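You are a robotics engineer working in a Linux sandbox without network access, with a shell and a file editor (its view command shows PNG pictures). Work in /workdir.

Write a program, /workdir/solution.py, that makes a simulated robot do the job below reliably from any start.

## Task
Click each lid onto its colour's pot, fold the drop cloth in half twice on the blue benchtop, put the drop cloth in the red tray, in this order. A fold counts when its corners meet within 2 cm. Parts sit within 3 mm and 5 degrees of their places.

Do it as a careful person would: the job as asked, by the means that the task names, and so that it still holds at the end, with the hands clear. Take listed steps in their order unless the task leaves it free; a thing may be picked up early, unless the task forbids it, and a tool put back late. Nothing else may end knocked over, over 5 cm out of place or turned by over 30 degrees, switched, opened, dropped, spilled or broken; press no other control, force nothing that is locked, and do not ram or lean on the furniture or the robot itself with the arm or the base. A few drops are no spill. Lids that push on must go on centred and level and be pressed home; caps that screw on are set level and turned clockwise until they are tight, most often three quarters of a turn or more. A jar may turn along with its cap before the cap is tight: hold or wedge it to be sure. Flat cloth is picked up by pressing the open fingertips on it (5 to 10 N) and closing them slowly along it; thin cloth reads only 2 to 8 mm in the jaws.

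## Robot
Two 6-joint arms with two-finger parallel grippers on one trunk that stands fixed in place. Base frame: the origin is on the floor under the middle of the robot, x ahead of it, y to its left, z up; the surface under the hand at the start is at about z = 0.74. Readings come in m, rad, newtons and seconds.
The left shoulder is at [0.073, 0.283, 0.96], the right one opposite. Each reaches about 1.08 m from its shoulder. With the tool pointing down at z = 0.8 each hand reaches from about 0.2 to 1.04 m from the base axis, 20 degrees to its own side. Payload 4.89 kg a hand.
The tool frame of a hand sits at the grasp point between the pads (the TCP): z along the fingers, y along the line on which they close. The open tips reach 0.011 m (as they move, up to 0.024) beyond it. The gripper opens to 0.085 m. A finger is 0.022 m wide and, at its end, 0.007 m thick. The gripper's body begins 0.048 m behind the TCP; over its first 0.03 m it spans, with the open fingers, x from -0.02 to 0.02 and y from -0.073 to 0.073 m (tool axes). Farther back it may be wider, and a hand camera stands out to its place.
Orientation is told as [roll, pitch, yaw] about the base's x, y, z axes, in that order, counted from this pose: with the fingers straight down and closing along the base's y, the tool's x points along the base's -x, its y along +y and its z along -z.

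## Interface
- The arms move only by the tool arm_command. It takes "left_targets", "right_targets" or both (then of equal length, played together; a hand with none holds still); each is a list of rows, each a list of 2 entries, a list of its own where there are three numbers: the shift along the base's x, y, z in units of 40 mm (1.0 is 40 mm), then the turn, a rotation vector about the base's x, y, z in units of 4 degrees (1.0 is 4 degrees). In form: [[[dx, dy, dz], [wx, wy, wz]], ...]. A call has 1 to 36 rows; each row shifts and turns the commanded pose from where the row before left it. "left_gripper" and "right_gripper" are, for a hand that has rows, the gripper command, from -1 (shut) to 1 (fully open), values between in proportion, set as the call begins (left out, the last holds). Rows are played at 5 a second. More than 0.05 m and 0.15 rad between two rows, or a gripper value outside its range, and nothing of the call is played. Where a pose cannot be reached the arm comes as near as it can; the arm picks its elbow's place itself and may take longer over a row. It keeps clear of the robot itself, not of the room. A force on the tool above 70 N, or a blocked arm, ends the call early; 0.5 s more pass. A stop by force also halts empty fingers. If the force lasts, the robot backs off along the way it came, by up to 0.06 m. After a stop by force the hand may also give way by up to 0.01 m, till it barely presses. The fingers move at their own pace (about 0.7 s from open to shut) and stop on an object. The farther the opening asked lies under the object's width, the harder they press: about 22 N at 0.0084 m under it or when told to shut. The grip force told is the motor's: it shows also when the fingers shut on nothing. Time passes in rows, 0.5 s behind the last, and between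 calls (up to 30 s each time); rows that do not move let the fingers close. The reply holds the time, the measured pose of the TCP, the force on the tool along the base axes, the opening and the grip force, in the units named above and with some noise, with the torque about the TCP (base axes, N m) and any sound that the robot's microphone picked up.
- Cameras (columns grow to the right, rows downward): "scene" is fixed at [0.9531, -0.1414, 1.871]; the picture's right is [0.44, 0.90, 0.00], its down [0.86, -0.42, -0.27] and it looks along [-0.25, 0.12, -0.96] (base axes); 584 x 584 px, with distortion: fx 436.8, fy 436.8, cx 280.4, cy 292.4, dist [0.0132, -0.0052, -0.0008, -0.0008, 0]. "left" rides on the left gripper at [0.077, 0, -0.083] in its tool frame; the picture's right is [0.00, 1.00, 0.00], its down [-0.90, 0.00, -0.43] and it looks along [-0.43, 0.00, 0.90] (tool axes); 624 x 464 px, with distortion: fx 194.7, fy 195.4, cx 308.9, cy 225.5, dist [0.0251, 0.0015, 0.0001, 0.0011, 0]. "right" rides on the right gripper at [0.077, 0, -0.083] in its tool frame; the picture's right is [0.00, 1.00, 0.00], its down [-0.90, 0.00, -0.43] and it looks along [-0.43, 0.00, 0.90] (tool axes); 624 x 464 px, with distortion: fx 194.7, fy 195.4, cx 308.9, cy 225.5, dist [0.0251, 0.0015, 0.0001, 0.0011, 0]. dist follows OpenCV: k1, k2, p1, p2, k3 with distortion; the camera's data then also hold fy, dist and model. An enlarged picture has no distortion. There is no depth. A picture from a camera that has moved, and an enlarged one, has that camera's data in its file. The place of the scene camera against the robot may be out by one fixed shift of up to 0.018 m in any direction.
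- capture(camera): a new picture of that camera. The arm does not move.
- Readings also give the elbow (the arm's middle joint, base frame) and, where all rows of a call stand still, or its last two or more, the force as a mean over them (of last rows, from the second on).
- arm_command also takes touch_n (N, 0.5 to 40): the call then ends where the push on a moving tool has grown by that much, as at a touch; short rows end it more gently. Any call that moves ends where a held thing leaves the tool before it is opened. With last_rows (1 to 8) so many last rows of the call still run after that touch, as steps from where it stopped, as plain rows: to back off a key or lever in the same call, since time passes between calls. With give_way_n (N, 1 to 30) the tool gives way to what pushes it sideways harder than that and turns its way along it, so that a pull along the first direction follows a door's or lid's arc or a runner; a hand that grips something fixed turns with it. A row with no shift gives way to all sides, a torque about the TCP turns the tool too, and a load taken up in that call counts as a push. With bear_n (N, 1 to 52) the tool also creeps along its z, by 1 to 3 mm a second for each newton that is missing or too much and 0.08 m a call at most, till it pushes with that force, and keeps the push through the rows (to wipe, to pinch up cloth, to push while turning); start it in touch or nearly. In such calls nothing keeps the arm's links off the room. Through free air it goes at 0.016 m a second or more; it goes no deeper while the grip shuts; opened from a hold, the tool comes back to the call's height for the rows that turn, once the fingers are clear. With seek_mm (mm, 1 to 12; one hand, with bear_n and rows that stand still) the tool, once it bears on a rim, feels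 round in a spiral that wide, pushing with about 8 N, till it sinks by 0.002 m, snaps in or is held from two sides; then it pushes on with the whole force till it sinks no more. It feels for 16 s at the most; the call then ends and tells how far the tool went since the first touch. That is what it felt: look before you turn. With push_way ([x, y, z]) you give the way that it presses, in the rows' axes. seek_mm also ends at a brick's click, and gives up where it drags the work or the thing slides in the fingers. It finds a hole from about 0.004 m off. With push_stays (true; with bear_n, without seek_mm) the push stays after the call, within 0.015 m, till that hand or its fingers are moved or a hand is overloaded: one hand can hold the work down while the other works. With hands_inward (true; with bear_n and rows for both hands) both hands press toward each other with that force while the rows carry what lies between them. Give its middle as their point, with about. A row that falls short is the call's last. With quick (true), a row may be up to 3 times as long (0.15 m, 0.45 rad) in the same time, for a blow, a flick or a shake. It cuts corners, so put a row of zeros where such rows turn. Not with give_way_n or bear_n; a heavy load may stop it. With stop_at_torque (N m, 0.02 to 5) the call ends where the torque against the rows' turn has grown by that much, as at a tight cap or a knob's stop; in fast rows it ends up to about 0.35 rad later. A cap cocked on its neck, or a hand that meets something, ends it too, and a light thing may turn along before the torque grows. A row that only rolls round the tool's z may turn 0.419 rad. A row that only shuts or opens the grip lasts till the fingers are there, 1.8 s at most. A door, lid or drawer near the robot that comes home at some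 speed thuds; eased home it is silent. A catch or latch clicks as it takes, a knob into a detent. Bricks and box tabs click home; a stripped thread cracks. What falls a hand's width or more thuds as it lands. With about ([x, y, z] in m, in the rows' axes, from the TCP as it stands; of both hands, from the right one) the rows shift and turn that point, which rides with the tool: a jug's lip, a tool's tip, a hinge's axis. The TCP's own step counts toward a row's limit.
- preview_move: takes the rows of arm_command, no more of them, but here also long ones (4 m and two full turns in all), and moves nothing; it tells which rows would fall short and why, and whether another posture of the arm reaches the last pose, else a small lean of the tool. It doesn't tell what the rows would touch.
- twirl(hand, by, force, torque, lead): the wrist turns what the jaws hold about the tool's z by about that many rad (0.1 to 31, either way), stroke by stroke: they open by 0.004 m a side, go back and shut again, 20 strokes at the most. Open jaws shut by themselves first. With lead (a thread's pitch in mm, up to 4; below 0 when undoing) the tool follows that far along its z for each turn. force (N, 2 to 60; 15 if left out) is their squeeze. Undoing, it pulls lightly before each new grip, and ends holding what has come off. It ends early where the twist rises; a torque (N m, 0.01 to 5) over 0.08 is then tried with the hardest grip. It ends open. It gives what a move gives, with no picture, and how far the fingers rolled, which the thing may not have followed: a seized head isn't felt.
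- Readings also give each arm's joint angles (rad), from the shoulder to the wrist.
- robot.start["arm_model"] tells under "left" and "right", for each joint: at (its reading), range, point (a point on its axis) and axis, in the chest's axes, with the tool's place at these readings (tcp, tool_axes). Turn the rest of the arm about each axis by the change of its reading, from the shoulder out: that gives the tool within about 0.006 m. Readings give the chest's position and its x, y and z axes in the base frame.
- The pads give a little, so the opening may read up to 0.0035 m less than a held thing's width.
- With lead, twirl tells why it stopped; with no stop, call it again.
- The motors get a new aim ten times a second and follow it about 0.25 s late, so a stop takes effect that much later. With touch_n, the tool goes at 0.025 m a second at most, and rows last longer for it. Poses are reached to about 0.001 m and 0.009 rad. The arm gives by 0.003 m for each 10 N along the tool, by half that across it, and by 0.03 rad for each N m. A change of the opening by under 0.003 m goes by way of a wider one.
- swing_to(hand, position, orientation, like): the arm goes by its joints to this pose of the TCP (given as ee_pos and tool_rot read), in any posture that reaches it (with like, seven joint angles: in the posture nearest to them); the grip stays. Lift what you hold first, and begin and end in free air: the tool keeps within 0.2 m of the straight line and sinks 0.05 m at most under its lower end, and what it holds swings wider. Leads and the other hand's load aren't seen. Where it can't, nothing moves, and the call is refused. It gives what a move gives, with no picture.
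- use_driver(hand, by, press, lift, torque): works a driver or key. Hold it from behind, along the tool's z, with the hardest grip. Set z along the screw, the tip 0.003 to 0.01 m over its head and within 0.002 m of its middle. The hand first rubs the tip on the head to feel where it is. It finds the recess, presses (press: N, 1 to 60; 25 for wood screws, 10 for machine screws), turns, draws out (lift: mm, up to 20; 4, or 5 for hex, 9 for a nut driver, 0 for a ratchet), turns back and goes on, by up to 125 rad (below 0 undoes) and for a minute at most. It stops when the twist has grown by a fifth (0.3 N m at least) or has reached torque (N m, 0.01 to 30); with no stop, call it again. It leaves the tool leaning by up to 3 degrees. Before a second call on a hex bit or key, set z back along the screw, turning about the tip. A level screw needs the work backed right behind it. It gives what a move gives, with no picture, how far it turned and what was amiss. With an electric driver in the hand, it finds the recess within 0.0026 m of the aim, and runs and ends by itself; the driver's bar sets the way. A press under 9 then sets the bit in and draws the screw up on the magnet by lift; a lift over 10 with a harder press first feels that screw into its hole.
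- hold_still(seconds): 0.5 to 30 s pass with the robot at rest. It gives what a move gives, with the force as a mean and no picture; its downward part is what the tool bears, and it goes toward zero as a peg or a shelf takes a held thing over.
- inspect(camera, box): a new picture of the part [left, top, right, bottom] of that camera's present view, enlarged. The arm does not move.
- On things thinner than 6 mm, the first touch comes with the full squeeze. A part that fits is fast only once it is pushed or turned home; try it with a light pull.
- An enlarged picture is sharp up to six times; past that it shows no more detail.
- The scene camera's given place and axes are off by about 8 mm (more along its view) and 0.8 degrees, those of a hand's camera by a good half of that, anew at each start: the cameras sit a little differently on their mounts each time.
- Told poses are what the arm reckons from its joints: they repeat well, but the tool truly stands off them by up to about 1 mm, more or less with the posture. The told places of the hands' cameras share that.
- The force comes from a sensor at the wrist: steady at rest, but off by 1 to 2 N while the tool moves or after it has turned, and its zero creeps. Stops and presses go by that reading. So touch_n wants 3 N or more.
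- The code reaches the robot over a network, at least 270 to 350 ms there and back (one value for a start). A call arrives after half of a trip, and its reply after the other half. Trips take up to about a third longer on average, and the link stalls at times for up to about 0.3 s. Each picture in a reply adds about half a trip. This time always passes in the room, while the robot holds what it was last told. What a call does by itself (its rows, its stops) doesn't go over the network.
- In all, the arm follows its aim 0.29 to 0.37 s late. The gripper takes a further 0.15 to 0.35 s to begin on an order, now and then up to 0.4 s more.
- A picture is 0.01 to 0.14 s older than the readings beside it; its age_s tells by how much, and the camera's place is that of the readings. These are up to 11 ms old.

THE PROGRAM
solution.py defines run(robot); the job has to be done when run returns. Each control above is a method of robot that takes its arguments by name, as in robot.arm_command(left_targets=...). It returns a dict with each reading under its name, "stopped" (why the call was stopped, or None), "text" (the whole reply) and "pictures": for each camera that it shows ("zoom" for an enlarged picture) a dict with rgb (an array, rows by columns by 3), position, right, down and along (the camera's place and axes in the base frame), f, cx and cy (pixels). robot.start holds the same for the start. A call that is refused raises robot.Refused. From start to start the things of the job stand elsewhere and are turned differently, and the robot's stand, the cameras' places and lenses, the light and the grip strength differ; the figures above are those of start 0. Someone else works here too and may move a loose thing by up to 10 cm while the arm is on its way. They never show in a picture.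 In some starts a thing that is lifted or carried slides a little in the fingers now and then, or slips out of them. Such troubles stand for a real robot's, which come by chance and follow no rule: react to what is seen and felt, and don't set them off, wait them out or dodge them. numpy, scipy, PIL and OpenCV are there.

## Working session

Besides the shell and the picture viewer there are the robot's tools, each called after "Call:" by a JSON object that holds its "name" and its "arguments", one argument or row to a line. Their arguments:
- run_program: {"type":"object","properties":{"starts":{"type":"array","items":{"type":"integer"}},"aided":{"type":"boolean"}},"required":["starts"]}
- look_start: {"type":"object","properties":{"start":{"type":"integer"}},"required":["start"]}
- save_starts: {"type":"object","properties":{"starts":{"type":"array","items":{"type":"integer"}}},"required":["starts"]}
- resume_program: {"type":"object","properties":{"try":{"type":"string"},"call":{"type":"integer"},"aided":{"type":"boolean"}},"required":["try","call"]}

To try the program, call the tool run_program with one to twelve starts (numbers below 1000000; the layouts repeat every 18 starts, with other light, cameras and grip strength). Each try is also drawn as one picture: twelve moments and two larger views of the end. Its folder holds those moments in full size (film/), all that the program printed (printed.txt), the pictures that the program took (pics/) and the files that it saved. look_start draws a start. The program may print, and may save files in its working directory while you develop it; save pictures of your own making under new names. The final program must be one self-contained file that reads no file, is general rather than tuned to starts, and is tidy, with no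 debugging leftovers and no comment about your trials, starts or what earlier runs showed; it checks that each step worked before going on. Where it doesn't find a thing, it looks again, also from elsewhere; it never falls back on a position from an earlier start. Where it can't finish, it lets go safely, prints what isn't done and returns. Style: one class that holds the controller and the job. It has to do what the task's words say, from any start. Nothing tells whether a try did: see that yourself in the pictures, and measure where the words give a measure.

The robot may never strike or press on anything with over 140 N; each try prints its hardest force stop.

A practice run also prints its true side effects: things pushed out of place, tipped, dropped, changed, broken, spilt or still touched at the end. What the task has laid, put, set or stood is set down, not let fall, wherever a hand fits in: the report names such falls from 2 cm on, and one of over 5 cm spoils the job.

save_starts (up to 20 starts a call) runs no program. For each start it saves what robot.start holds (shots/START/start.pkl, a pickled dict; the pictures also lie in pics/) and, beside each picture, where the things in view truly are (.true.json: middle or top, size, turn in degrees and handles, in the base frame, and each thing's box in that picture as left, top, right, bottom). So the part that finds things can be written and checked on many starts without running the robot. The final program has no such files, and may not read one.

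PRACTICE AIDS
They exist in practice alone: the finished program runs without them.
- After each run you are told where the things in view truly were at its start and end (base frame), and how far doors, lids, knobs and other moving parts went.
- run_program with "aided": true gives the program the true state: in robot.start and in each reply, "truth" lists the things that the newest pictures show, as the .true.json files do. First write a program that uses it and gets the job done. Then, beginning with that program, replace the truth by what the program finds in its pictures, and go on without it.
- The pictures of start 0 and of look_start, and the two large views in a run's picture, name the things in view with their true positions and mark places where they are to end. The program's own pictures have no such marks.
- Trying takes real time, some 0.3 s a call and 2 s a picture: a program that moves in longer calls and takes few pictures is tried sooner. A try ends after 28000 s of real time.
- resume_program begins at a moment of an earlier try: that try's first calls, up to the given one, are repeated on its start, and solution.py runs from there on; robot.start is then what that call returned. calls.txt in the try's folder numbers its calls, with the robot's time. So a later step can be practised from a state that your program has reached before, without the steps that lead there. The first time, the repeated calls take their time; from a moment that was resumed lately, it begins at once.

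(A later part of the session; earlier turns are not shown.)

View /workdir/pics/m0.png

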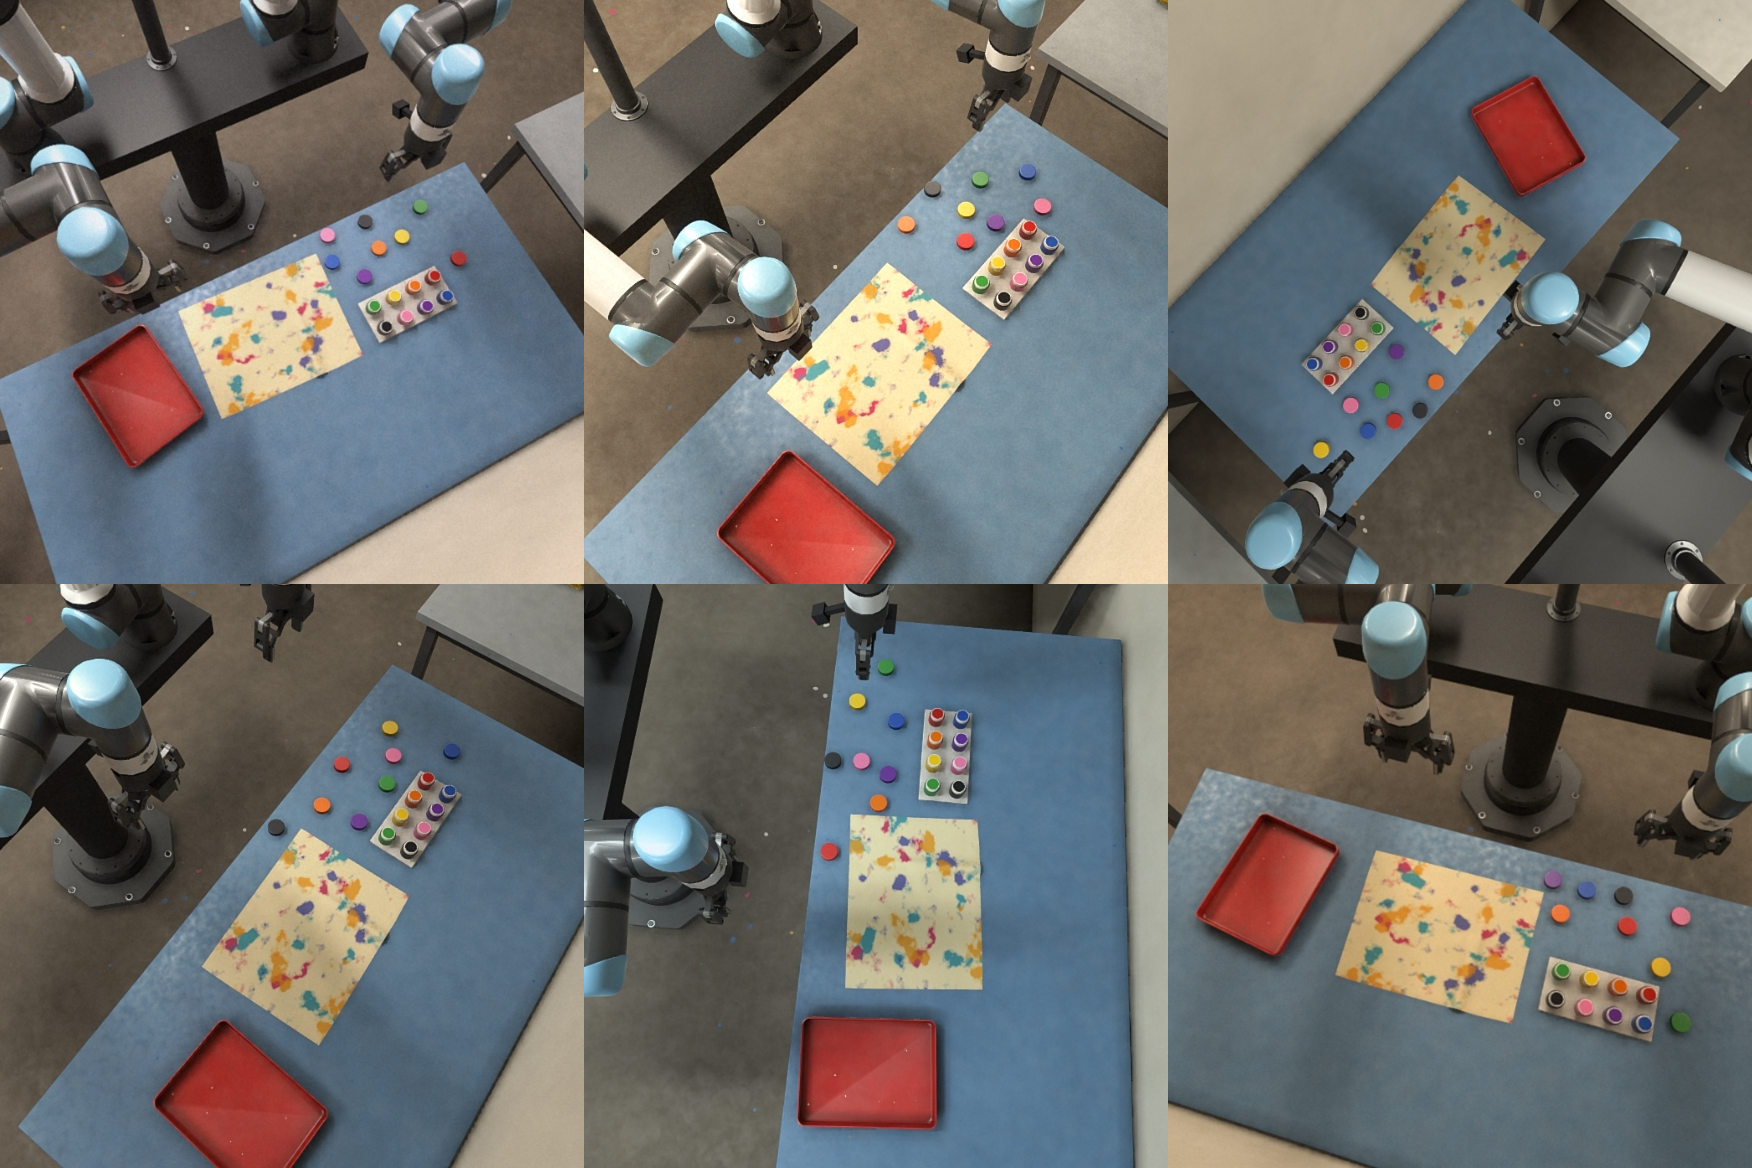

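View /workdir/pics/m1.png

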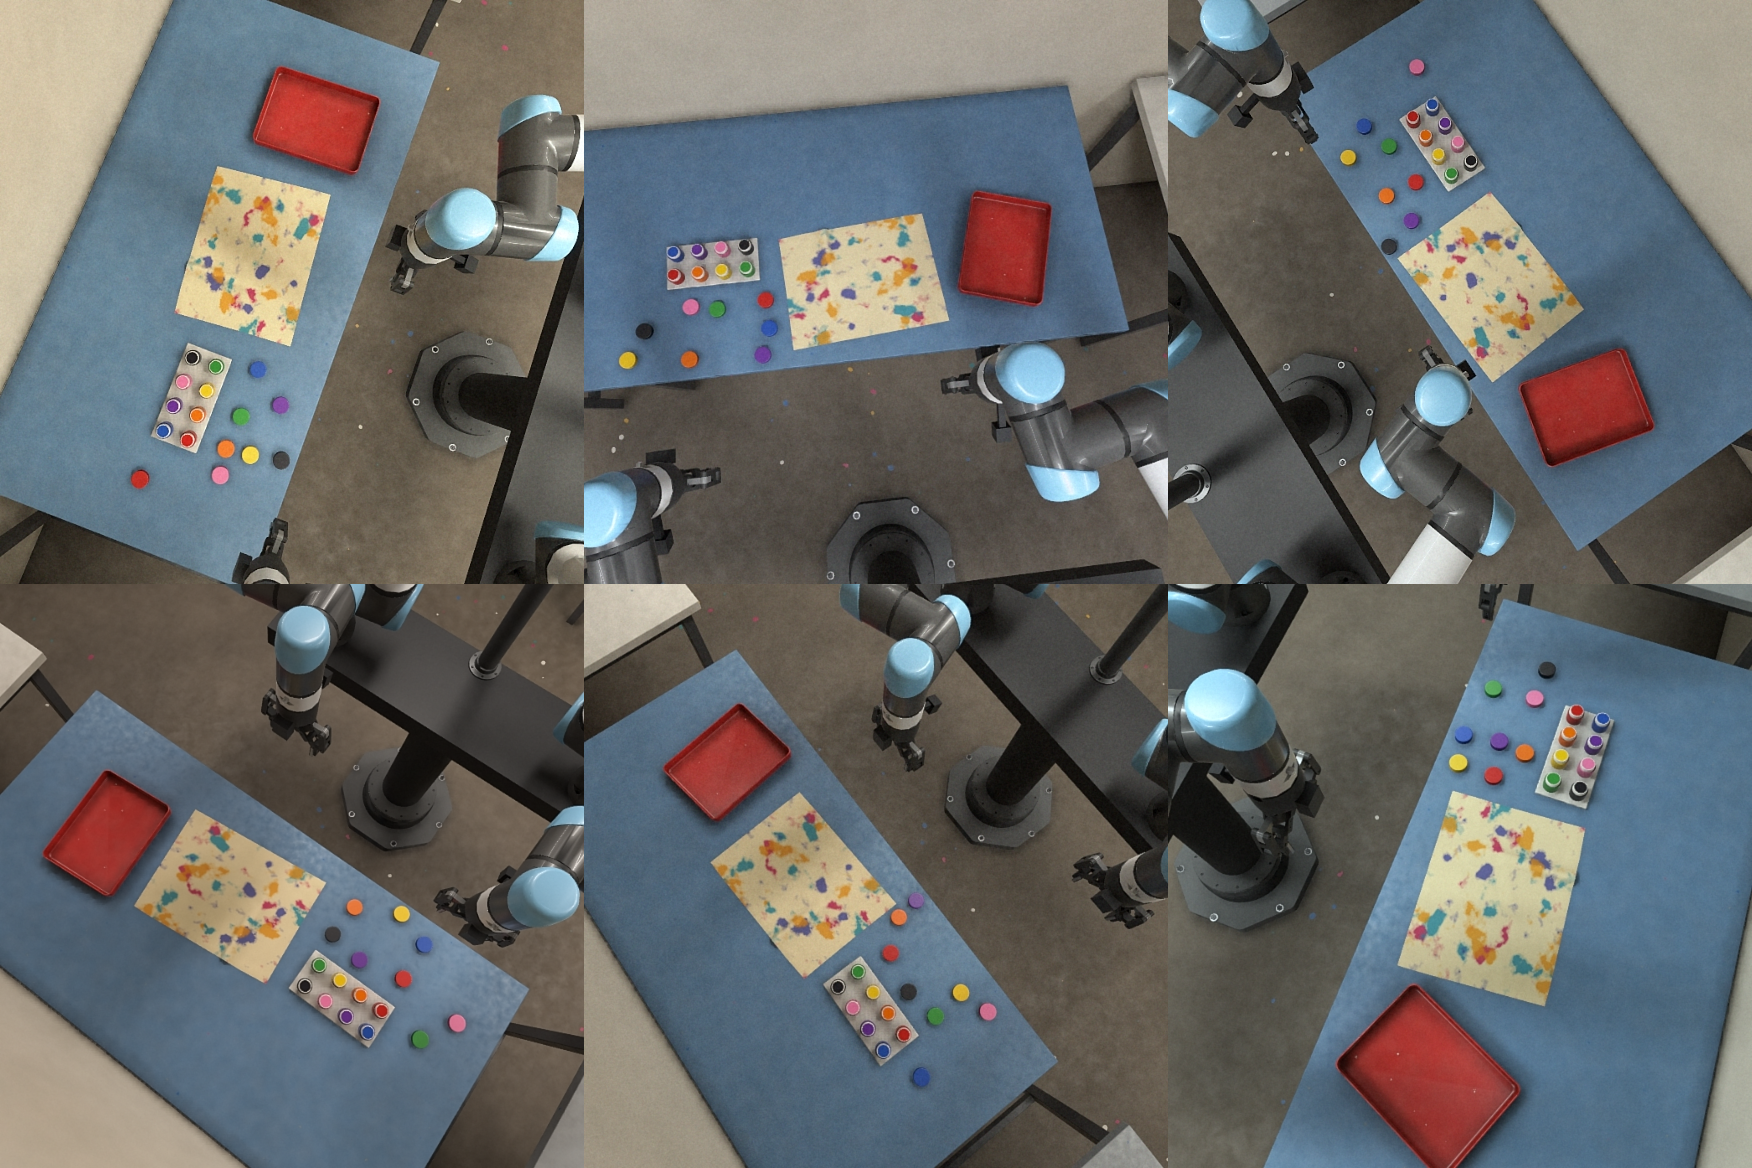

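View /workdir/pics/m2.png

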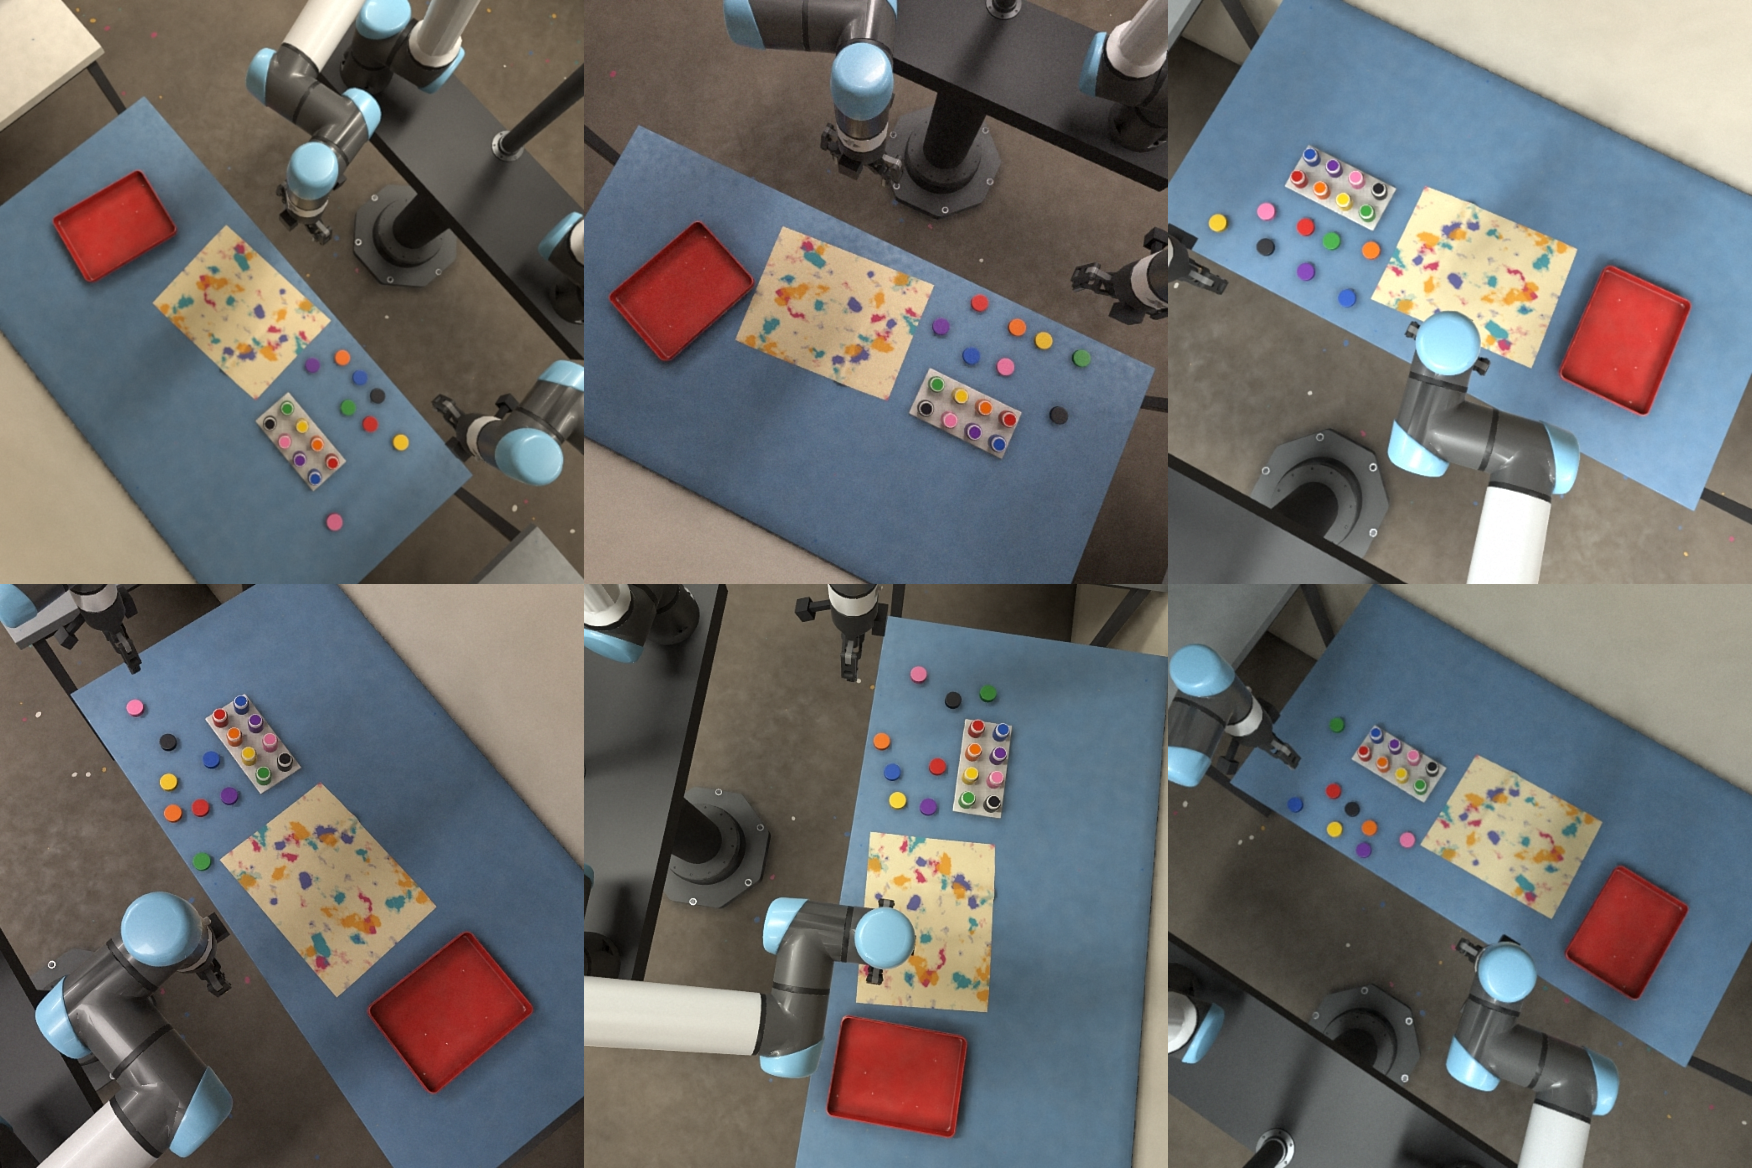

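```bash
cd /workdir; python3 -c "
import json,pickle,numpy as np
for s in range(18):
    t=json.load(open(f'shots/{s}/pics/000_scene.true.json'))['things']
    d=pickle.load(open(f'shots/{s}/start.pkl','rb'))
    print('==',s,d['left_ee_pos'],d['right_ee_pos'],d['pictures']['scene']['position'],d['pictures']['scene']['f'],d['pictures']['scene']['rgb'].shape,d['pictures']['left']['f'],d['pictures']['left']['rgb'].shape, d['chest position'])
    print('   lids',[(x['name'].split()[0],x['centre'][:2]) for x in t if 'lid' in x['name']], set(tuple(x['size']) for x in t if 'lid' in x['name']))
    for x in t:
        if 'lid' in x['name']: continue
        if x['name']=='drop cloth':
            c=np.array(x['corners']); print('   cloth',x['centre'],x['corners'],np.round(np.linalg.norm(c-np.roll(c,1,0),axis=1),3),x['top_z'])
        else: print('   ',x['name'],x.get('centre',x.get('top')),x['size'],x['yaw'])
"
```

```text
== 0 [0.6268, 0.3395, 1.0122] [0.6663, -0.2559, 1.0657] [ 0.9531 -0.1414  1.871 ] 436.8 (584, 584, 3) 194.7 (464, 624, 3) [-0.0001, 0.0, 0.9601]
   lids [('red', [0.819, 0.471]), ('orange', [0.697, 0.293]), ('yellow', [0.697, 0.366]), ('green', [0.643, 0.457]), ('blue', [0.675, 0.161]), ('purple', [0.75, 0.219]), ('pink', [0.603, 0.186]), ('black', [0.613, 0.299])] {(0.04, 0.04, 0.012)}
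   cloth [0.773, -0.071, 0.741] [[0.633, 0.135, 0.741], [0.614, -0.262, 0.741], [0.911, -0.273, 0.741], [0.93, 0.115, 0.741]] [0.298 0.397 0.297 0.388] 0.751
    blue benchtop [0.935, -0.05, 0.74] [0.7, 1.38] 0.0
    cloth tray [0.765, -0.428, 0.744] [0.204, 0.274] -79.0
    paint pot set [0.865, 0.285, 0.758] [0.236, 0.116, 0.036] -90.0
    red tray [0.765, -0.428, 0.755] [0.21, 0.28, 0.03] -79.0
== 1 [0.671, 0.3723, 1.053] [0.692, -0.2414, 1.0042] [ 1.0563 -0.4495  2.1597] 687.2 (584, 584, 3) 194.7 (464, 624, 3) [0.0001, -0.0001, 0.9599]
   lids [('red', [0.741, 0.264]), ('orange', [0.611, 0.209]), ('yellow', [0.692, 0.331]), ('green', [0.667, 0.42]), ('blue', [0.74, 0.511]), ('purple', [0.765, 0.349]), ('pink', [0.822, 0.455]), ('black', [0.596, 0.325])] {(0.04, 0.04, 0.012)}
   cloth [0.79, -0.09, 0.741] [[0.935, 0.105, 0.741], [0.638, 0.107, 0.741], [0.643, -0.29, 0.741], [0.94, -0.283, 0.741]] [0.388 0.297 0.397 0.297] 0.75
    blue benchtop [0.935, -0.05, 0.74] [0.7, 1.38] 0.0
    cloth tray [0.901, -0.447, 0.744] [0.204, 0.274] -88.0
    paint pot set [0.865, 0.285, 0.758] [0.236, 0.116, 0.036] -90.0
    red tray [0.901, -0.447, 0.755] [0.21, 0.28, 0.03] -88.0
== 2 [0.6649, 0.3562, 0.9972] [0.6, -0.1586, 1.0071] [ 0.658  -0.0274  1.9396] 445.3 (584, 584, 3) 194.7 (464, 624, 3) [-0.0001, 0.0002, 0.9602]
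   lids [('red', [0.639, 0.242]), ('orange', [0.628, 0.095]), ('yellow', [0.73, 0.422]), ('green', [0.717, 0.207]), ('blue', [0.673, 0.307]), ('purple', [0.757, 0.108]), ('pink', [0.751, 0.289]), ('black', [0.608, 0.177])] {(0.04, 0.04, 0.012)}
   cloth [0.8, -0.178, 0.741] [[0.934, 0.024, 0.741], [0.637, 0.01, 0.741], [0.665, -0.386, 0.741], [0.961, -0.362, 0.741]] [0.387 0.297 0.397 0.297] 0.751
    blue benchtop [0.935, -0.15, 0.74] [0.7, 1.38] 0.0
    cloth tray [0.89, -0.566, 0.744] [0.204, 0.274] -109.0
    paint pot set [0.865, 0.185, 0.758] [0.236, 0.116, 0.036] -90.0
== 3 [0.534, 0.3647, 1.0847] [0.5589, -0.0418, 1.0731] [ 0.9858 -0.2508  1.8604] 514.6 (584, 584, 3) 194.7 (464, 624, 3) [-0.0001, 0.0001, 0.9601]
   lids [('red', [0.689, 0.402]), ('orange', [0.714, 0.278]), ('yellow', [0.73, 0.563]), ('green', [0.81, 0.42]), ('blue', [0.893, 0.595]), ('purple', [0.81, 0.294]), ('pink', [0.78, 0.498]), ('black', [0.658, 0.166])] {(0.04, 0.04, 0.012)}
   cloth [0.863, 0.008, 0.741] [[1.003, 0.206, 0.741], [0.706, 0.201, 0.741], [0.721, -0.196, 0.741], [1.018, -0.181, 0.741]] [0.387 0.297 0.397 0.297] 0.751
    blue benchtop [0.985, 0.05, 0.74] [0.7, 1.38] 0.0
    cloth tray [0.959, -0.366, 0.744] [0.204, 0.274] -94.0
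== 4 [0.7114, 0.26, 0.9903] [0.5132, -0.2255, 0.9957] [ 0.7636 -0.3864  1.8769] 507.5 (584, 584, 3) 194.7 (464, 624, 3) [-0.0001, 0.0, 0.9599]
   lids [('red', [0.662, -0.08]), ('orange', [0.764, 0.048]), ('yellow', [0.69, 0.306]), ('green', [0.752, 0.407]), ('blue', [0.789, 0.262]), ('purple', [0.78, 0.122]), ('pink', [0.715, 0.149]), ('black', [0.646, 0.145])] {(0.04, 0.04, 0.012)}
   cloth [0.864, -0.172, 0.741] [[0.998, 0.031, 0.741], [0.701, 0.016, 0.741], [0.728, -0.38, 0.741], [1.025, -0.356, 0.741]] [0.388 0.297 0.397 0.298] 0.75
    blue benchtop [0.985, -0.15, 0.74] [0.7, 1.38] 0.0
    cloth tray [0.792, -0.543, 0.744] [0.204, 0.274] -86.0
    paint pot set [0.915, 0.185, 0.758] [0.236, 0.116, 0.036] -90.0
== 5 [0.611, 0.299, 0.9933] [0.6215, -0.1747, 1.0925] [1.066  0.0222 1.87  ] 525.0 (584, 584, 3) 194.7 (464, 624, 3) [0.0001, -0.0001, 0.9598]
   lids [('red', [0.696, 0.315]), ('orange', [0.708, 0.169]), ('yellow', [0.767, 0.398]), ('green', [0.868, 0.454]), ('blue', [0.638, 0.214]), ('purple', [0.635, 0.136]), ('pink', [0.643, 0.423]), ('black', [0.629, 0.296])] {(0.04, 0.04, 0.012)}
   cloth [0.819, -0.074, 0.741] [[0.964, 0.121, 0.741], [0.667, 0.123, 0.741], [0.672, -0.274, 0.741], [0.969, -0.267, 0.741]] [0.388 0.297 0.397 0.297] 0.751
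    blue benchtop [0.935, -0.05, 0.74] [0.7, 1.38] 0.0
    cloth tray [0.815, -0.475, 0.744] [0.204, 0.274] -100.0
    paint pot set [0.865, 0.285, 0.758] [0.236, 0.116, 0.036] -90.0
== 6 [0.6516, 0.4583, 0.9958] [0.6024, -0.1344, 1.0486] [0.7693 0.1167 1.9491] 485.6 (584, 584, 3) 194.7 (464, 624, 3) [0.0, 0.0, 0.9602]
   lids [('red', [0.958, 0.501]), ('orange', [0.794, 0.367]), ('yellow', [0.735, 0.36]), ('green', [0.788, 0.285]), ('blue', [0.789, 0.167]), ('purple', [0.708, 0.227]), ('pink', [0.785, 0.428]), ('black', [0.662, 0.347])] {(0.04, 0.04, 0.012)}
   cloth [0.903, -0.096, 0.741] [[1.031, 0.11, 0.741], [0.735, 0.087, 0.741], [0.773, -0.308, 0.741], [1.069, -0.276, 0.741]] [0.388 0.297 0.397 0.298] 0.751
    blue benchtop [0.985, -0.05, 0.74] [0.7, 1.38] 0.0
    cloth tray [0.873, -0.472, 0.744] [0.204, 0.274] -88.0
    paint pot set [0.915, 0.285, 0.758] [0.236, 0.116, 0.036] -90.0
== 7 [0.4748, 0.364, 1.018] [0.5774, -0.1753, 1.0351] [0.5395 0.0513 1.9085] 467.1 (584, 584, 3) 194.7 (464, 624, 3) [-0.0001, -0.0001, 0.9601]
   lids [('red', [0.851, 0.255]), ('orange', [0.722, 0.448]), ('yellow', [0.737, 0.597]), ('green', [0.84, 0.377]), ('blue', [0.778, 0.25]), ('purple', [0.713, 0.27]), ('pink', [0.854, 0.442]), ('black', [0.805, 0.559])] {(0.04, 0.04, 0.012)}
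   cloth [0.882, 0.008, 0.741] [[1.013, 0.212, 0.741], [0.717, 0.194, 0.741], [0.749, -0.202, 0.741], [1.045, -0.174, 0.741]] [0.387 0.297 0.397 0.297] 0.751
    blue benchtop [1.035, 0.05, 0.74] [0.7, 1.38] 0.0
    cloth tray [0.92, -0.372, 0.744] [0.204, 0.274] -107.0
== 8 [0.5898, 0.4561, 1.0787] [0.5492, -0.1159, 1.0191] [ 0.5958 -0.0597  1.958 ] 481.0 (584, 584, 3) 194.7 (464, 624, 3) [-0.0, -0.0, 0.9601]
   lids [('red', [0.75, 0.335]), ('orange', [0.667, 0.346]), ('yellow', [0.639, 0.487]), ('green', [0.744, 0.454]), ('blue', [0.719, 0.536]), ('purple', [0.684, 0.255]), ('pink', [0.924, 0.596]), ('black', [0.599, 0.23])] {(0.04, 0.04, 0.012)}
   cloth [0.764, 0.006, 0.741] [[0.898, 0.208, 0.741], [0.602, 0.194, 0.741], [0.628, -0.202, 0.741], [0.925, -0.178, 0.741]] [0.387 0.296 0.397 0.298] 0.751
    blue benchtop [0.935, 0.05, 0.74] [0.7, 1.38] 0.0
    cloth tray [0.785, -0.374, 0.744] [0.204, 0.274] -104.0
    paint pot set [0.865, 0.385, 0.758] [0.236, 0.116, 0.036] -90.0
    red tray [0.785, -0.374, 0.755] [0.21, 0.28, 0.03] -104.0
== 9 [0.6216, 0.2562, 1.0188] [0.5165, -0.2185, 1.0588] [0.915  0.0258 1.9064] 458.2 (584, 584, 3) 194.7 (464, 624, 3) [-0.0001, -0.0002, 0.9599]
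   lids [('red', [0.739, 0.282]), ('orange', [0.662, 0.086]), ('yellow', [0.607, 0.192]), ('green', [0.834, 0.391]), ('blue', [0.638, 0.279]), ('purple', [0.764, 0.169]), ('pink', [0.751, 0.443]), ('black', [0.751, 0.08])] {(0.04, 0.04, 0.012)}
   cloth [0.82, -0.191, 0.741] [[0.947, 0.016, 0.741], [0.651, -0.009, 0.741], [0.692, -0.404, 0.741], [0.987, -0.37, 0.741]] [0.388 0.297 0.397 0.297] 0.751
    blue benchtop [0.935, -0.15, 0.74] [0.7, 1.38] 0.0
    cloth tray [0.876, -0.541, 0.744] [0.204, 0.274] -86.0
    paint pot set [0.865, 0.185, 0.758] [0.236, 0.116, 0.036] -90.0
== 10 [0.4908, 0.4033, 1.0458] [0.5897, -0.0818, 0.987] [0.9484 0.2521 1.9083] 458.4 (584, 584, 3) 194.7 (464, 624, 3) [-0.0, -0.0001, 0.96]
   lids [('red', [0.843, 0.256]), ('orange', [0.772, 0.198]), ('yellow', [0.763, 0.435]), ('green', [0.847, 0.441]), ('blue', [0.959, 0.529]), ('purple', [0.711, 0.19]), ('pink', [0.739, 0.508]), ('black', [0.864, 0.357])] {(0.04, 0.04, 0.012)}
   cloth [0.917, -0.023, 0.741] [[1.052, 0.179, 0.741], [0.755, 0.166, 0.741], [0.78, -0.23, 0.741], [1.077, -0.208, 0.741]] [0.388 0.297 0.397 0.298] 0.75
    blue benchtop [1.035, 0.0, 0.74] [0.7, 1.38] 0.0
    cloth tray [0.886, -0.409, 0.744] [0.204, 0.274] -81.0
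== 11 [0.6647, 0.4565, 0.9919] [0.5455, -0.1275, 1.0832] [ 0.8695 -0.3724  1.851 ] 558.4 (584, 584, 3) 194.7 (464, 624, 3) [-0.0, 0.0, 0.9601]
   lids [('red', [0.76, 0.223]), ('orange', [0.807, 0.299]), ('yellow', [0.677, 0.225]), ('green', [0.687, 0.435]), ('blue', [0.664, 0.297]), ('purple', [0.744, 0.308]), ('pink', [0.785, 0.443]), ('black', [0.789, 0.529])] {(0.04, 0.04, 0.012)}
   cloth [0.85, -0.028, 0.741] [[0.984, 0.174, 0.741], [0.687, 0.16, 0.741], [0.715, -0.236, 0.741], [1.011, -0.212, 0.741]] [0.387 0.297 0.397 0.297] 0.751
    blue benchtop [0.985, 0.0, 0.74] [0.7, 1.38] 0.0
    cloth tray [0.845, -0.408, 0.744] [0.204, 0.274] -114.0
    paint pot set [0.915, 0.335, 0.758] [0.236, 0.116, 0.036] -90.0
== 12 [0.5791, 0.3562, 1.0401] [0.5362, -0.1636, 1.0391] [0.754  0.0111 1.9764] 448.3 (584, 584, 3) 194.7 (464, 624, 3) [-0.0001, -0.0001, 0.96]
   lids [('red', [0.695, 0.322]), ('orange', [0.636, 0.142]), ('yellow', [0.665, 0.409]), ('green', [0.711, 0.251]), ('blue', [0.634, 0.214]), ('purple', [0.71, 0.105]), ('pink', [0.93, 0.445]), ('black', [0.63, 0.28])] {(0.04, 0.04, 0.012)}
   cloth [0.764, -0.133, 0.741] [[0.887, 0.076, 0.741], [0.592, 0.047, 0.741], [0.639, -0.348, 0.741], [0.934, -0.309, 0.741]] [0.388 0.296 0.398 0.298] 0.751
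    blue benchtop [0.935, -0.1, 0.74] [0.7, 1.38] 0.0
    cloth tray [0.875, -0.538, 0.744] [0.204, 0.274] -99.0
    paint pot set [0.865, 0.235, 0.758] [0.236, 0.116, 0.036] -90.0
== 13 [0.5875, 0.3877, 1.0924] [0.5545, -0.0805, 1.0734] [0.8602 0.065  1.9107] 488.3 (584, 584, 3) 194.7 (464, 624, 3) [-0.0001, -0.0, 0.96]
   lids [('red', [0.615, 0.26]), ('orange', [0.63, 0.364]), ('yellow', [0.632, 0.433]), ('green', [0.631, 0.529]), ('blue', [0.739, 0.294]), ('purple', [0.707, 0.2]), ('pink', [0.727, 0.376]), ('black', [0.775, 0.532])] {(0.04, 0.04, 0.012)}
   cloth [0.786, -0.043, 0.741] [[0.919, 0.16, 0.741], [0.622, 0.144, 0.741], [0.652, -0.252, 0.741], [0.948, -0.227, 0.741]] [0.388 0.297 0.397 0.297] 0.751
    blue benchtop [0.935, 0.0, 0.74] [0.7, 1.38] 0.0
    cloth tray [0.896, -0.389, 0.744] [0.204, 0.274] -111.0
    paint pot set [0.865, 0.335, 0.758] [0.236, 0.116, 0.036] -90.0
== 14 [0.5509, 0.2786, 1.0251] [0.6305, -0.1663, 1.0156] [ 0.6028 -0.1816  1.9023] 506.7 (584, 584, 3) 194.7 (464, 624, 3) [-0.0, -0.0001, 0.9601]
   lids [('red', [0.742, 0.259]), ('orange', [0.763, 0.097]), ('yellow', [0.658, 0.442]), ('green', [0.741, 0.189]), ('blue', [0.64, 0.093]), ('purple', [0.65, 0.207]), ('pink', [0.733, 0.358]), ('black', [0.659, 0.317])] {(0.04, 0.04, 0.012)}
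   cloth [0.826, -0.143, 0.741] [[0.96, 0.059, 0.741], [0.664, 0.045, 0.741], [0.69, -0.351, 0.741], [0.987, -0.328, 0.741]] [0.388 0.296 0.397 0.298] 0.751
    blue benchtop [0.935, -0.1, 0.74] [0.7, 1.38] 0.0
    cloth tray [0.842, -0.507, 0.744] [0.204, 0.274] -88.0
    paint pot set [0.865, 0.235, 0.758] [0.236, 0.116, 0.036] -90.0
== 15 [0.7061, 0.3832, 0.9863] [0.5174, -0.2157, 1.0803] [ 0.5832 -0.3542  1.8871] 536.8 (584, 584, 3) 194.7 (464, 624, 3) [0.0, -0.0, 0.9598]
   lids [('red', [0.674, 0.118]), ('orange', [0.615, 0.143]), ('yellow', [0.648, 0.213]), ('green', [0.607, 0.009]), ('blue', [0.76, 0.204]), ('purple', [0.744, 0.104]), ('pink', [0.685, 0.421]), ('black', [0.701, 0.3])] {(0.04, 0.04, 0.012)}
   cloth [0.809, -0.193, 0.741] [[0.938, 0.013, 0.741], [0.642, -0.009, 0.741], [0.678, -0.404, 0.741], [0.974, -0.374, 0.741]] [0.389 0.297 0.397 0.298] 0.751
    blue benchtop [0.935, -0.15, 0.74] [0.7, 1.38] 0.0
    cloth tray [0.853, -0.557, 0.744] [0.204, 0.274] -88.0
    paint pot set [0.865, 0.185, 0.758] [0.236, 0.116, 0.036] -90.0
== 16 [0.5474, 0.2394, 1.0511] [0.6726, -0.2713, 0.9895] [ 0.6479 -0.2824  1.908 ] 495.0 (584, 584, 3) 194.7 (464, 624, 3) [-0.0001, -0.0, 0.9599]
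   lids [('red', [0.755, 0.17]), ('orange', [0.613, 0.212]), ('yellow', [0.673, 0.071]), ('green', [0.853, 0.376]), ('blue', [0.65, 0.139]), ('purple', [0.747, 0.067]), ('pink', [0.677, 0.398]), ('black', [0.771, 0.346])] {(0.04, 0.04, 0.012)}
   cloth [0.784, -0.201, 0.741] [[0.917, 0.002, 0.741], [0.62, -0.014, 0.741], [0.65, -0.41, 0.741], [0.946, -0.384, 0.741]] [0.387 0.297 0.397 0.297] 0.751
    blue benchtop [0.935, -0.15, 0.74] [0.7, 1.38] 0.0
    cloth tray [0.762, -0.546, 0.744] [0.204, 0.274] -91.0
    red tray [0.762, -0.546, 0.755] [0.21, 0.28, 0.03] -91.0
    paint pot set [0.865, 0.185, 0.758] [0.236, 0.116, 0.036] -90.0
== 17 [0.6595, 0.4138, 1.0555] [0.5305, -0.1809, 1.0424] [ 0.5198 -0.0907  1.9367] 460.5 (584, 584, 3) 194.7 (464, 624, 3) [0.0001, 0.0, 0.9601]
   lids [('red', [0.703, 0.392]), ('orange', [0.669, 0.252]), ('yellow', [0.617, 0.329]), ('green', [0.866, 0.49]), ('blue', [0.617, 0.458]), ('purple', [0.61, 0.232]), ('pink', [0.695, 0.148]), ('black', [0.688, 0.321])] {(0.04, 0.04, 0.012)}
   cloth [0.86, -0.08, 0.741] [[1.0, 0.118, 0.741], [0.703, 0.113, 0.741], [0.718, -0.284, 0.741], [1.015, -0.269, 0.741]] [0.387 0.297 0.397 0.297] 0.751
    blue benchtop [0.935, -0.05, 0.74] [0.7, 1.38] 0.0
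    cloth tray [0.788, -0.458, 0.744] [0.204, 0.274] -91.0
    paint pot set [0.865, 0.285, 0.758] [0.236, 0.116, 0.036] -90.0
```

```bash
cd /workdir; cat > solution.py <<'EOF'
import numpy as np, time, pickle
from scipy.spatial.transform import Rotation as Rot
def run(robot):
    s=robot.start
    print([m for m in dir(robot) if not m.startswith('_')])
    print(s.get('truth'))
    p=np.array(s['left_ee_pos'])
    def go(tgt, **kw):
        nonlocal p
        d=np.array(tgt)-p
        n=int(np.ceil(np.linalg.norm(d)/0.04))
        t=time.time()
        r=robot.arm_command(left_targets=[[list(d/n/0.04),[0,0,0]]]*n, **kw)
        p=np.array(tgt)
        print('real',time.time()-t, list(r.keys()), list(r['pictures'].keys()))
        print(r['text'])
        return r
    go([0.85,0.285,0.86])
    r=robot.capture(camera='left'); print(r['text'], r.keys())
    r=robot.inspect(camera='left',box=[230,150,390,270]); print(r['text'], {k:(v if k!='rgb' else v.shape) for k,v in r['pictures']['zoom'].items()})
    go([0.835,0.315,0.81],left_gripper=0.3)
    r=robot.capture(camera='left')
    r=robot.inspect(camera='left',box=[230,180,390,340]); print({k:(v if k!='rgb' else v.shape) for k,v in r['pictures']['zoom'].items()})
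    go([0.697,0.293,0.81])
    r=robot.capture(camera='left')
    r=robot.inspect(camera='left',box=[230,180,390,340])
    r=robot.inspect(camera='scene',box=[170,240,370,440])
    print(r.get('truth'))
    r=robot.preview_move(left_targets=[[[1,0,0],[0,0,0]]]*10)
    print(r)
    go([0.75,0.40,0.81])
    for g in (1,0.5,0.2,0,-0.5,-1):
        go([0.75,0.40,0.775],left_gripper=g)
        r=robot.arm_command(left_targets=[[[0,0,-0.05],[0,0,0]]]*20,touch_n=4)
        print(g,r['text'])
        r=robot.arm_command(left_targets=[[[0,0,0],[0,0,0]]]*3)
        print(r['left_ee_pos'],r['left_force'],r['left_opening'])
        p=np.array(r['left_ee_pos'])
        go([0.75,0.40,0.785])
EOF
```

```text
(no output)
```

Call:
{"name": "run_program", "arguments": {
  "starts": [0],
  "aided": true
}}

```text
start 0: the program ran to its end; ended at 57 s after 36 calls; force stops 0; side effects: none; picture: runs/002_start0/film.png
truly, at the start (base frame, m): red pot lid middle [0.819, 0.471, 0.746], turned -1.0 degrees; orange pot lid middle [0.697, 0.293, 0.746], turned 41.0 degrees; yellow pot lid middle [0.697, 0.366, 0.746], turned -90.0 degrees; green pot lid middle [0.643, 0.457, 0.746], turned 13.0 degrees; blue pot lid middle [0.675, 0.161, 0.746], turned -11.0 degrees; purple pot lid middle [0.75, 0.219, 0.746], turned -176.0 degrees; pink pot lid middle [0.603, 0.186, 0.746], turned -2.0 degrees; black pot lid middle [0.613, 0.299, 0.746], turned 55.0 degrees; drop cloth middle [0.773, -0.071, 0.741], its own corners [[0.633, 0.135, 0.741], [0.614, -0.262, 0.741], [0.911, -0.273, 0.741], [0.93, 0.115, 0.741]], 100% lying open; blue benchtop top [0.935, -0.05, 0.74], turned 0.0 degrees; cloth tray top [0.765, -0.428, 0.744], turned -79.0 degrees; paint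 pot set middle [0.865, 0.285, 0.758], turned -90.0 degrees; red tray middle [0.765, -0.428, 0.755], turned -79.0 degrees
truly, at the end (base frame, m): red pot lid middle [0.819, 0.471, 0.746], turned -1.0 degrees; orange pot lid middle [0.697, 0.293, 0.746], turned 41.0 degrees; yellow pot lid middle [0.697, 0.366, 0.746], turned -90.0 degrees; green pot lid middle [0.643, 0.457, 0.746], turned 13.0 degrees; blue pot lid middle [0.675, 0.161, 0.746], turned -11.0 degrees; purple pot lid middle [0.75, 0.219, 0.746], turned -176.0 degrees; pink pot lid middle [0.603, 0.186, 0.746], turned -2.0 degrees; black pot lid middle [0.613, 0.299, 0.746], turned 55.0 degrees; drop cloth middle [0.773, -0.071, 0.741], its own corners [[0.633, 0.135, 0.741], [0.614, -0.262, 0.741], [0.911, -0.273, 0.741], [0.93, 0.115, 0.741]], 100% lying open; blue benchtop top [0.935, -0.05, 0.74], turned 0.0 degrees; cloth tray top [0.765, -0.428, 0.744], turned -79.0 degrees; paint pot set middle [0.865, 0.285, 0.758], turned -90.0 degrees; red tray middle [0.765, -0.428, 0.755], turned -79.0 degrees
ue: [0.08, -0.07, 0.0]
right_opening: 0.0851
right_finger_force: 0.1
right_joint angles: [0.049, 0.302, 0.0, 1.419, 1.719, 1.571, 0.049]
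right_elbow: [0.186, -0.4072, 1.3661]
left joints allow a turn about the tool's z of: [2.793, -3.142]
chest position: [-0.0001, 0.0, 0.9601]
chest axes: [[1.0, 0.0, 0.0], [0.0, 1.0, 0.0], [0.0, 0.0, 1.0]]
-1 clock: 54.0
left_ee_pos: [0.7501, 0.4, 0.7642]
left_tool_rot: [0.002, 0.0, 0.002]
left_force: [-0.5, -0.5, 0.1]
left_ft_torque: [0.07, -0.05, 0.03]
left_opening: 0.0
left_finger_force: 15.9
left_joint angles: [-0.166, 0.747, 0.0, 1.567, 2.316, 1.573, -0.164]
left_elbow: [0.3459, 0.4611, 1.2719]
right_ee_pos: [0.6663, -0.256, 1.0658]
right_tool_rot: [0.0, 0.0, 0.0]
right_force: [-0.6, -0.2, 0.2]
right_ft_torque: [0.03, -0.08, 0.01]
right_opening: 0.0851
right_finger_force: 0.1
right_joint angles: [0.049, 0.302, 0.0, 1.419, 1.719, 1.571, 0.049]
right_elbow: [0.186, -0.4072, 1.3661]
left joints allow a turn about the tool's z of: [2.793, -3.142]
chest position: [-0.0001, 0.0, 0.9601]
chest axes: [[1.0, 0.0, 0.0], [0.0, 1.0, 0.0], [0.0, 0.0, 1.0]]
stopped in row 8 (left hand): the force on the tool changed by as much as was asked; the commanded pose now lies on the row's line, as far along as the tool got
[0.7501, 0.4, 0.7642] [-0.3, -0.2, -0.3] 0.0
real 0.9438502788543701 ['stopped', 'text', 'clock', 'left_ee_pos', 'left_tool_rot', 'left_force', 'left_ft_torque', 'left_opening', 'left_finger_force', 'left_joint angles', 'left_elbow', 'right_ee_pos', 'right_tool_rot', 'right_force', 'right_ft_torque', 'right_opening', 'right_finger_force', 'right_joint angles', 'right_elbow', "left joints allow a turn about the tool's z of", 'chest position', 'chest axes', 'truth', 'pictures'] []
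clock: 56.9
left_ee_pos: [0.75, 0.4001, 0.7852]
left_tool_rot: [0.002, -0.002, 0.002]
left_force: [-0.7, 0.1, -1.1]
left_ft_torque: [-0.02, -0.09, 0.0]
left_opening: 0.0
left_finger_force: 16.3
left_joint angles: [-0.166, 0.714, 0.0, 1.562, 2.278, 1.573, -0.164]
left_elbow: [0.3359, 0.4593, 1.281]
right_ee_pos: [0.6663, -0.256, 1.0657]
right_tool_rot: [0.0, 0.0, 0.0]
right_force: [-0.7, -0.3, 0.3]
right_ft_torque: [0.05, -0.09, 0.0]
right_opening: 0.0851
right_finger_force: 0.1
right_joint angles: [0.049, 0.302, 0.0, 1.419, 1.719, 1.571, 0.049]
right_elbow: [0.186, -0.4072, 1.3661]
left joints allow a turn about the tool's z of: [2.793, -3.142]
chest position: [-0.0001, 0.0, 0.9601]
chest axes: [[1.0, 0.0, 0.0], [0.0, 1.0, 0.0], [0.0, 0.0, 1.0]]
```

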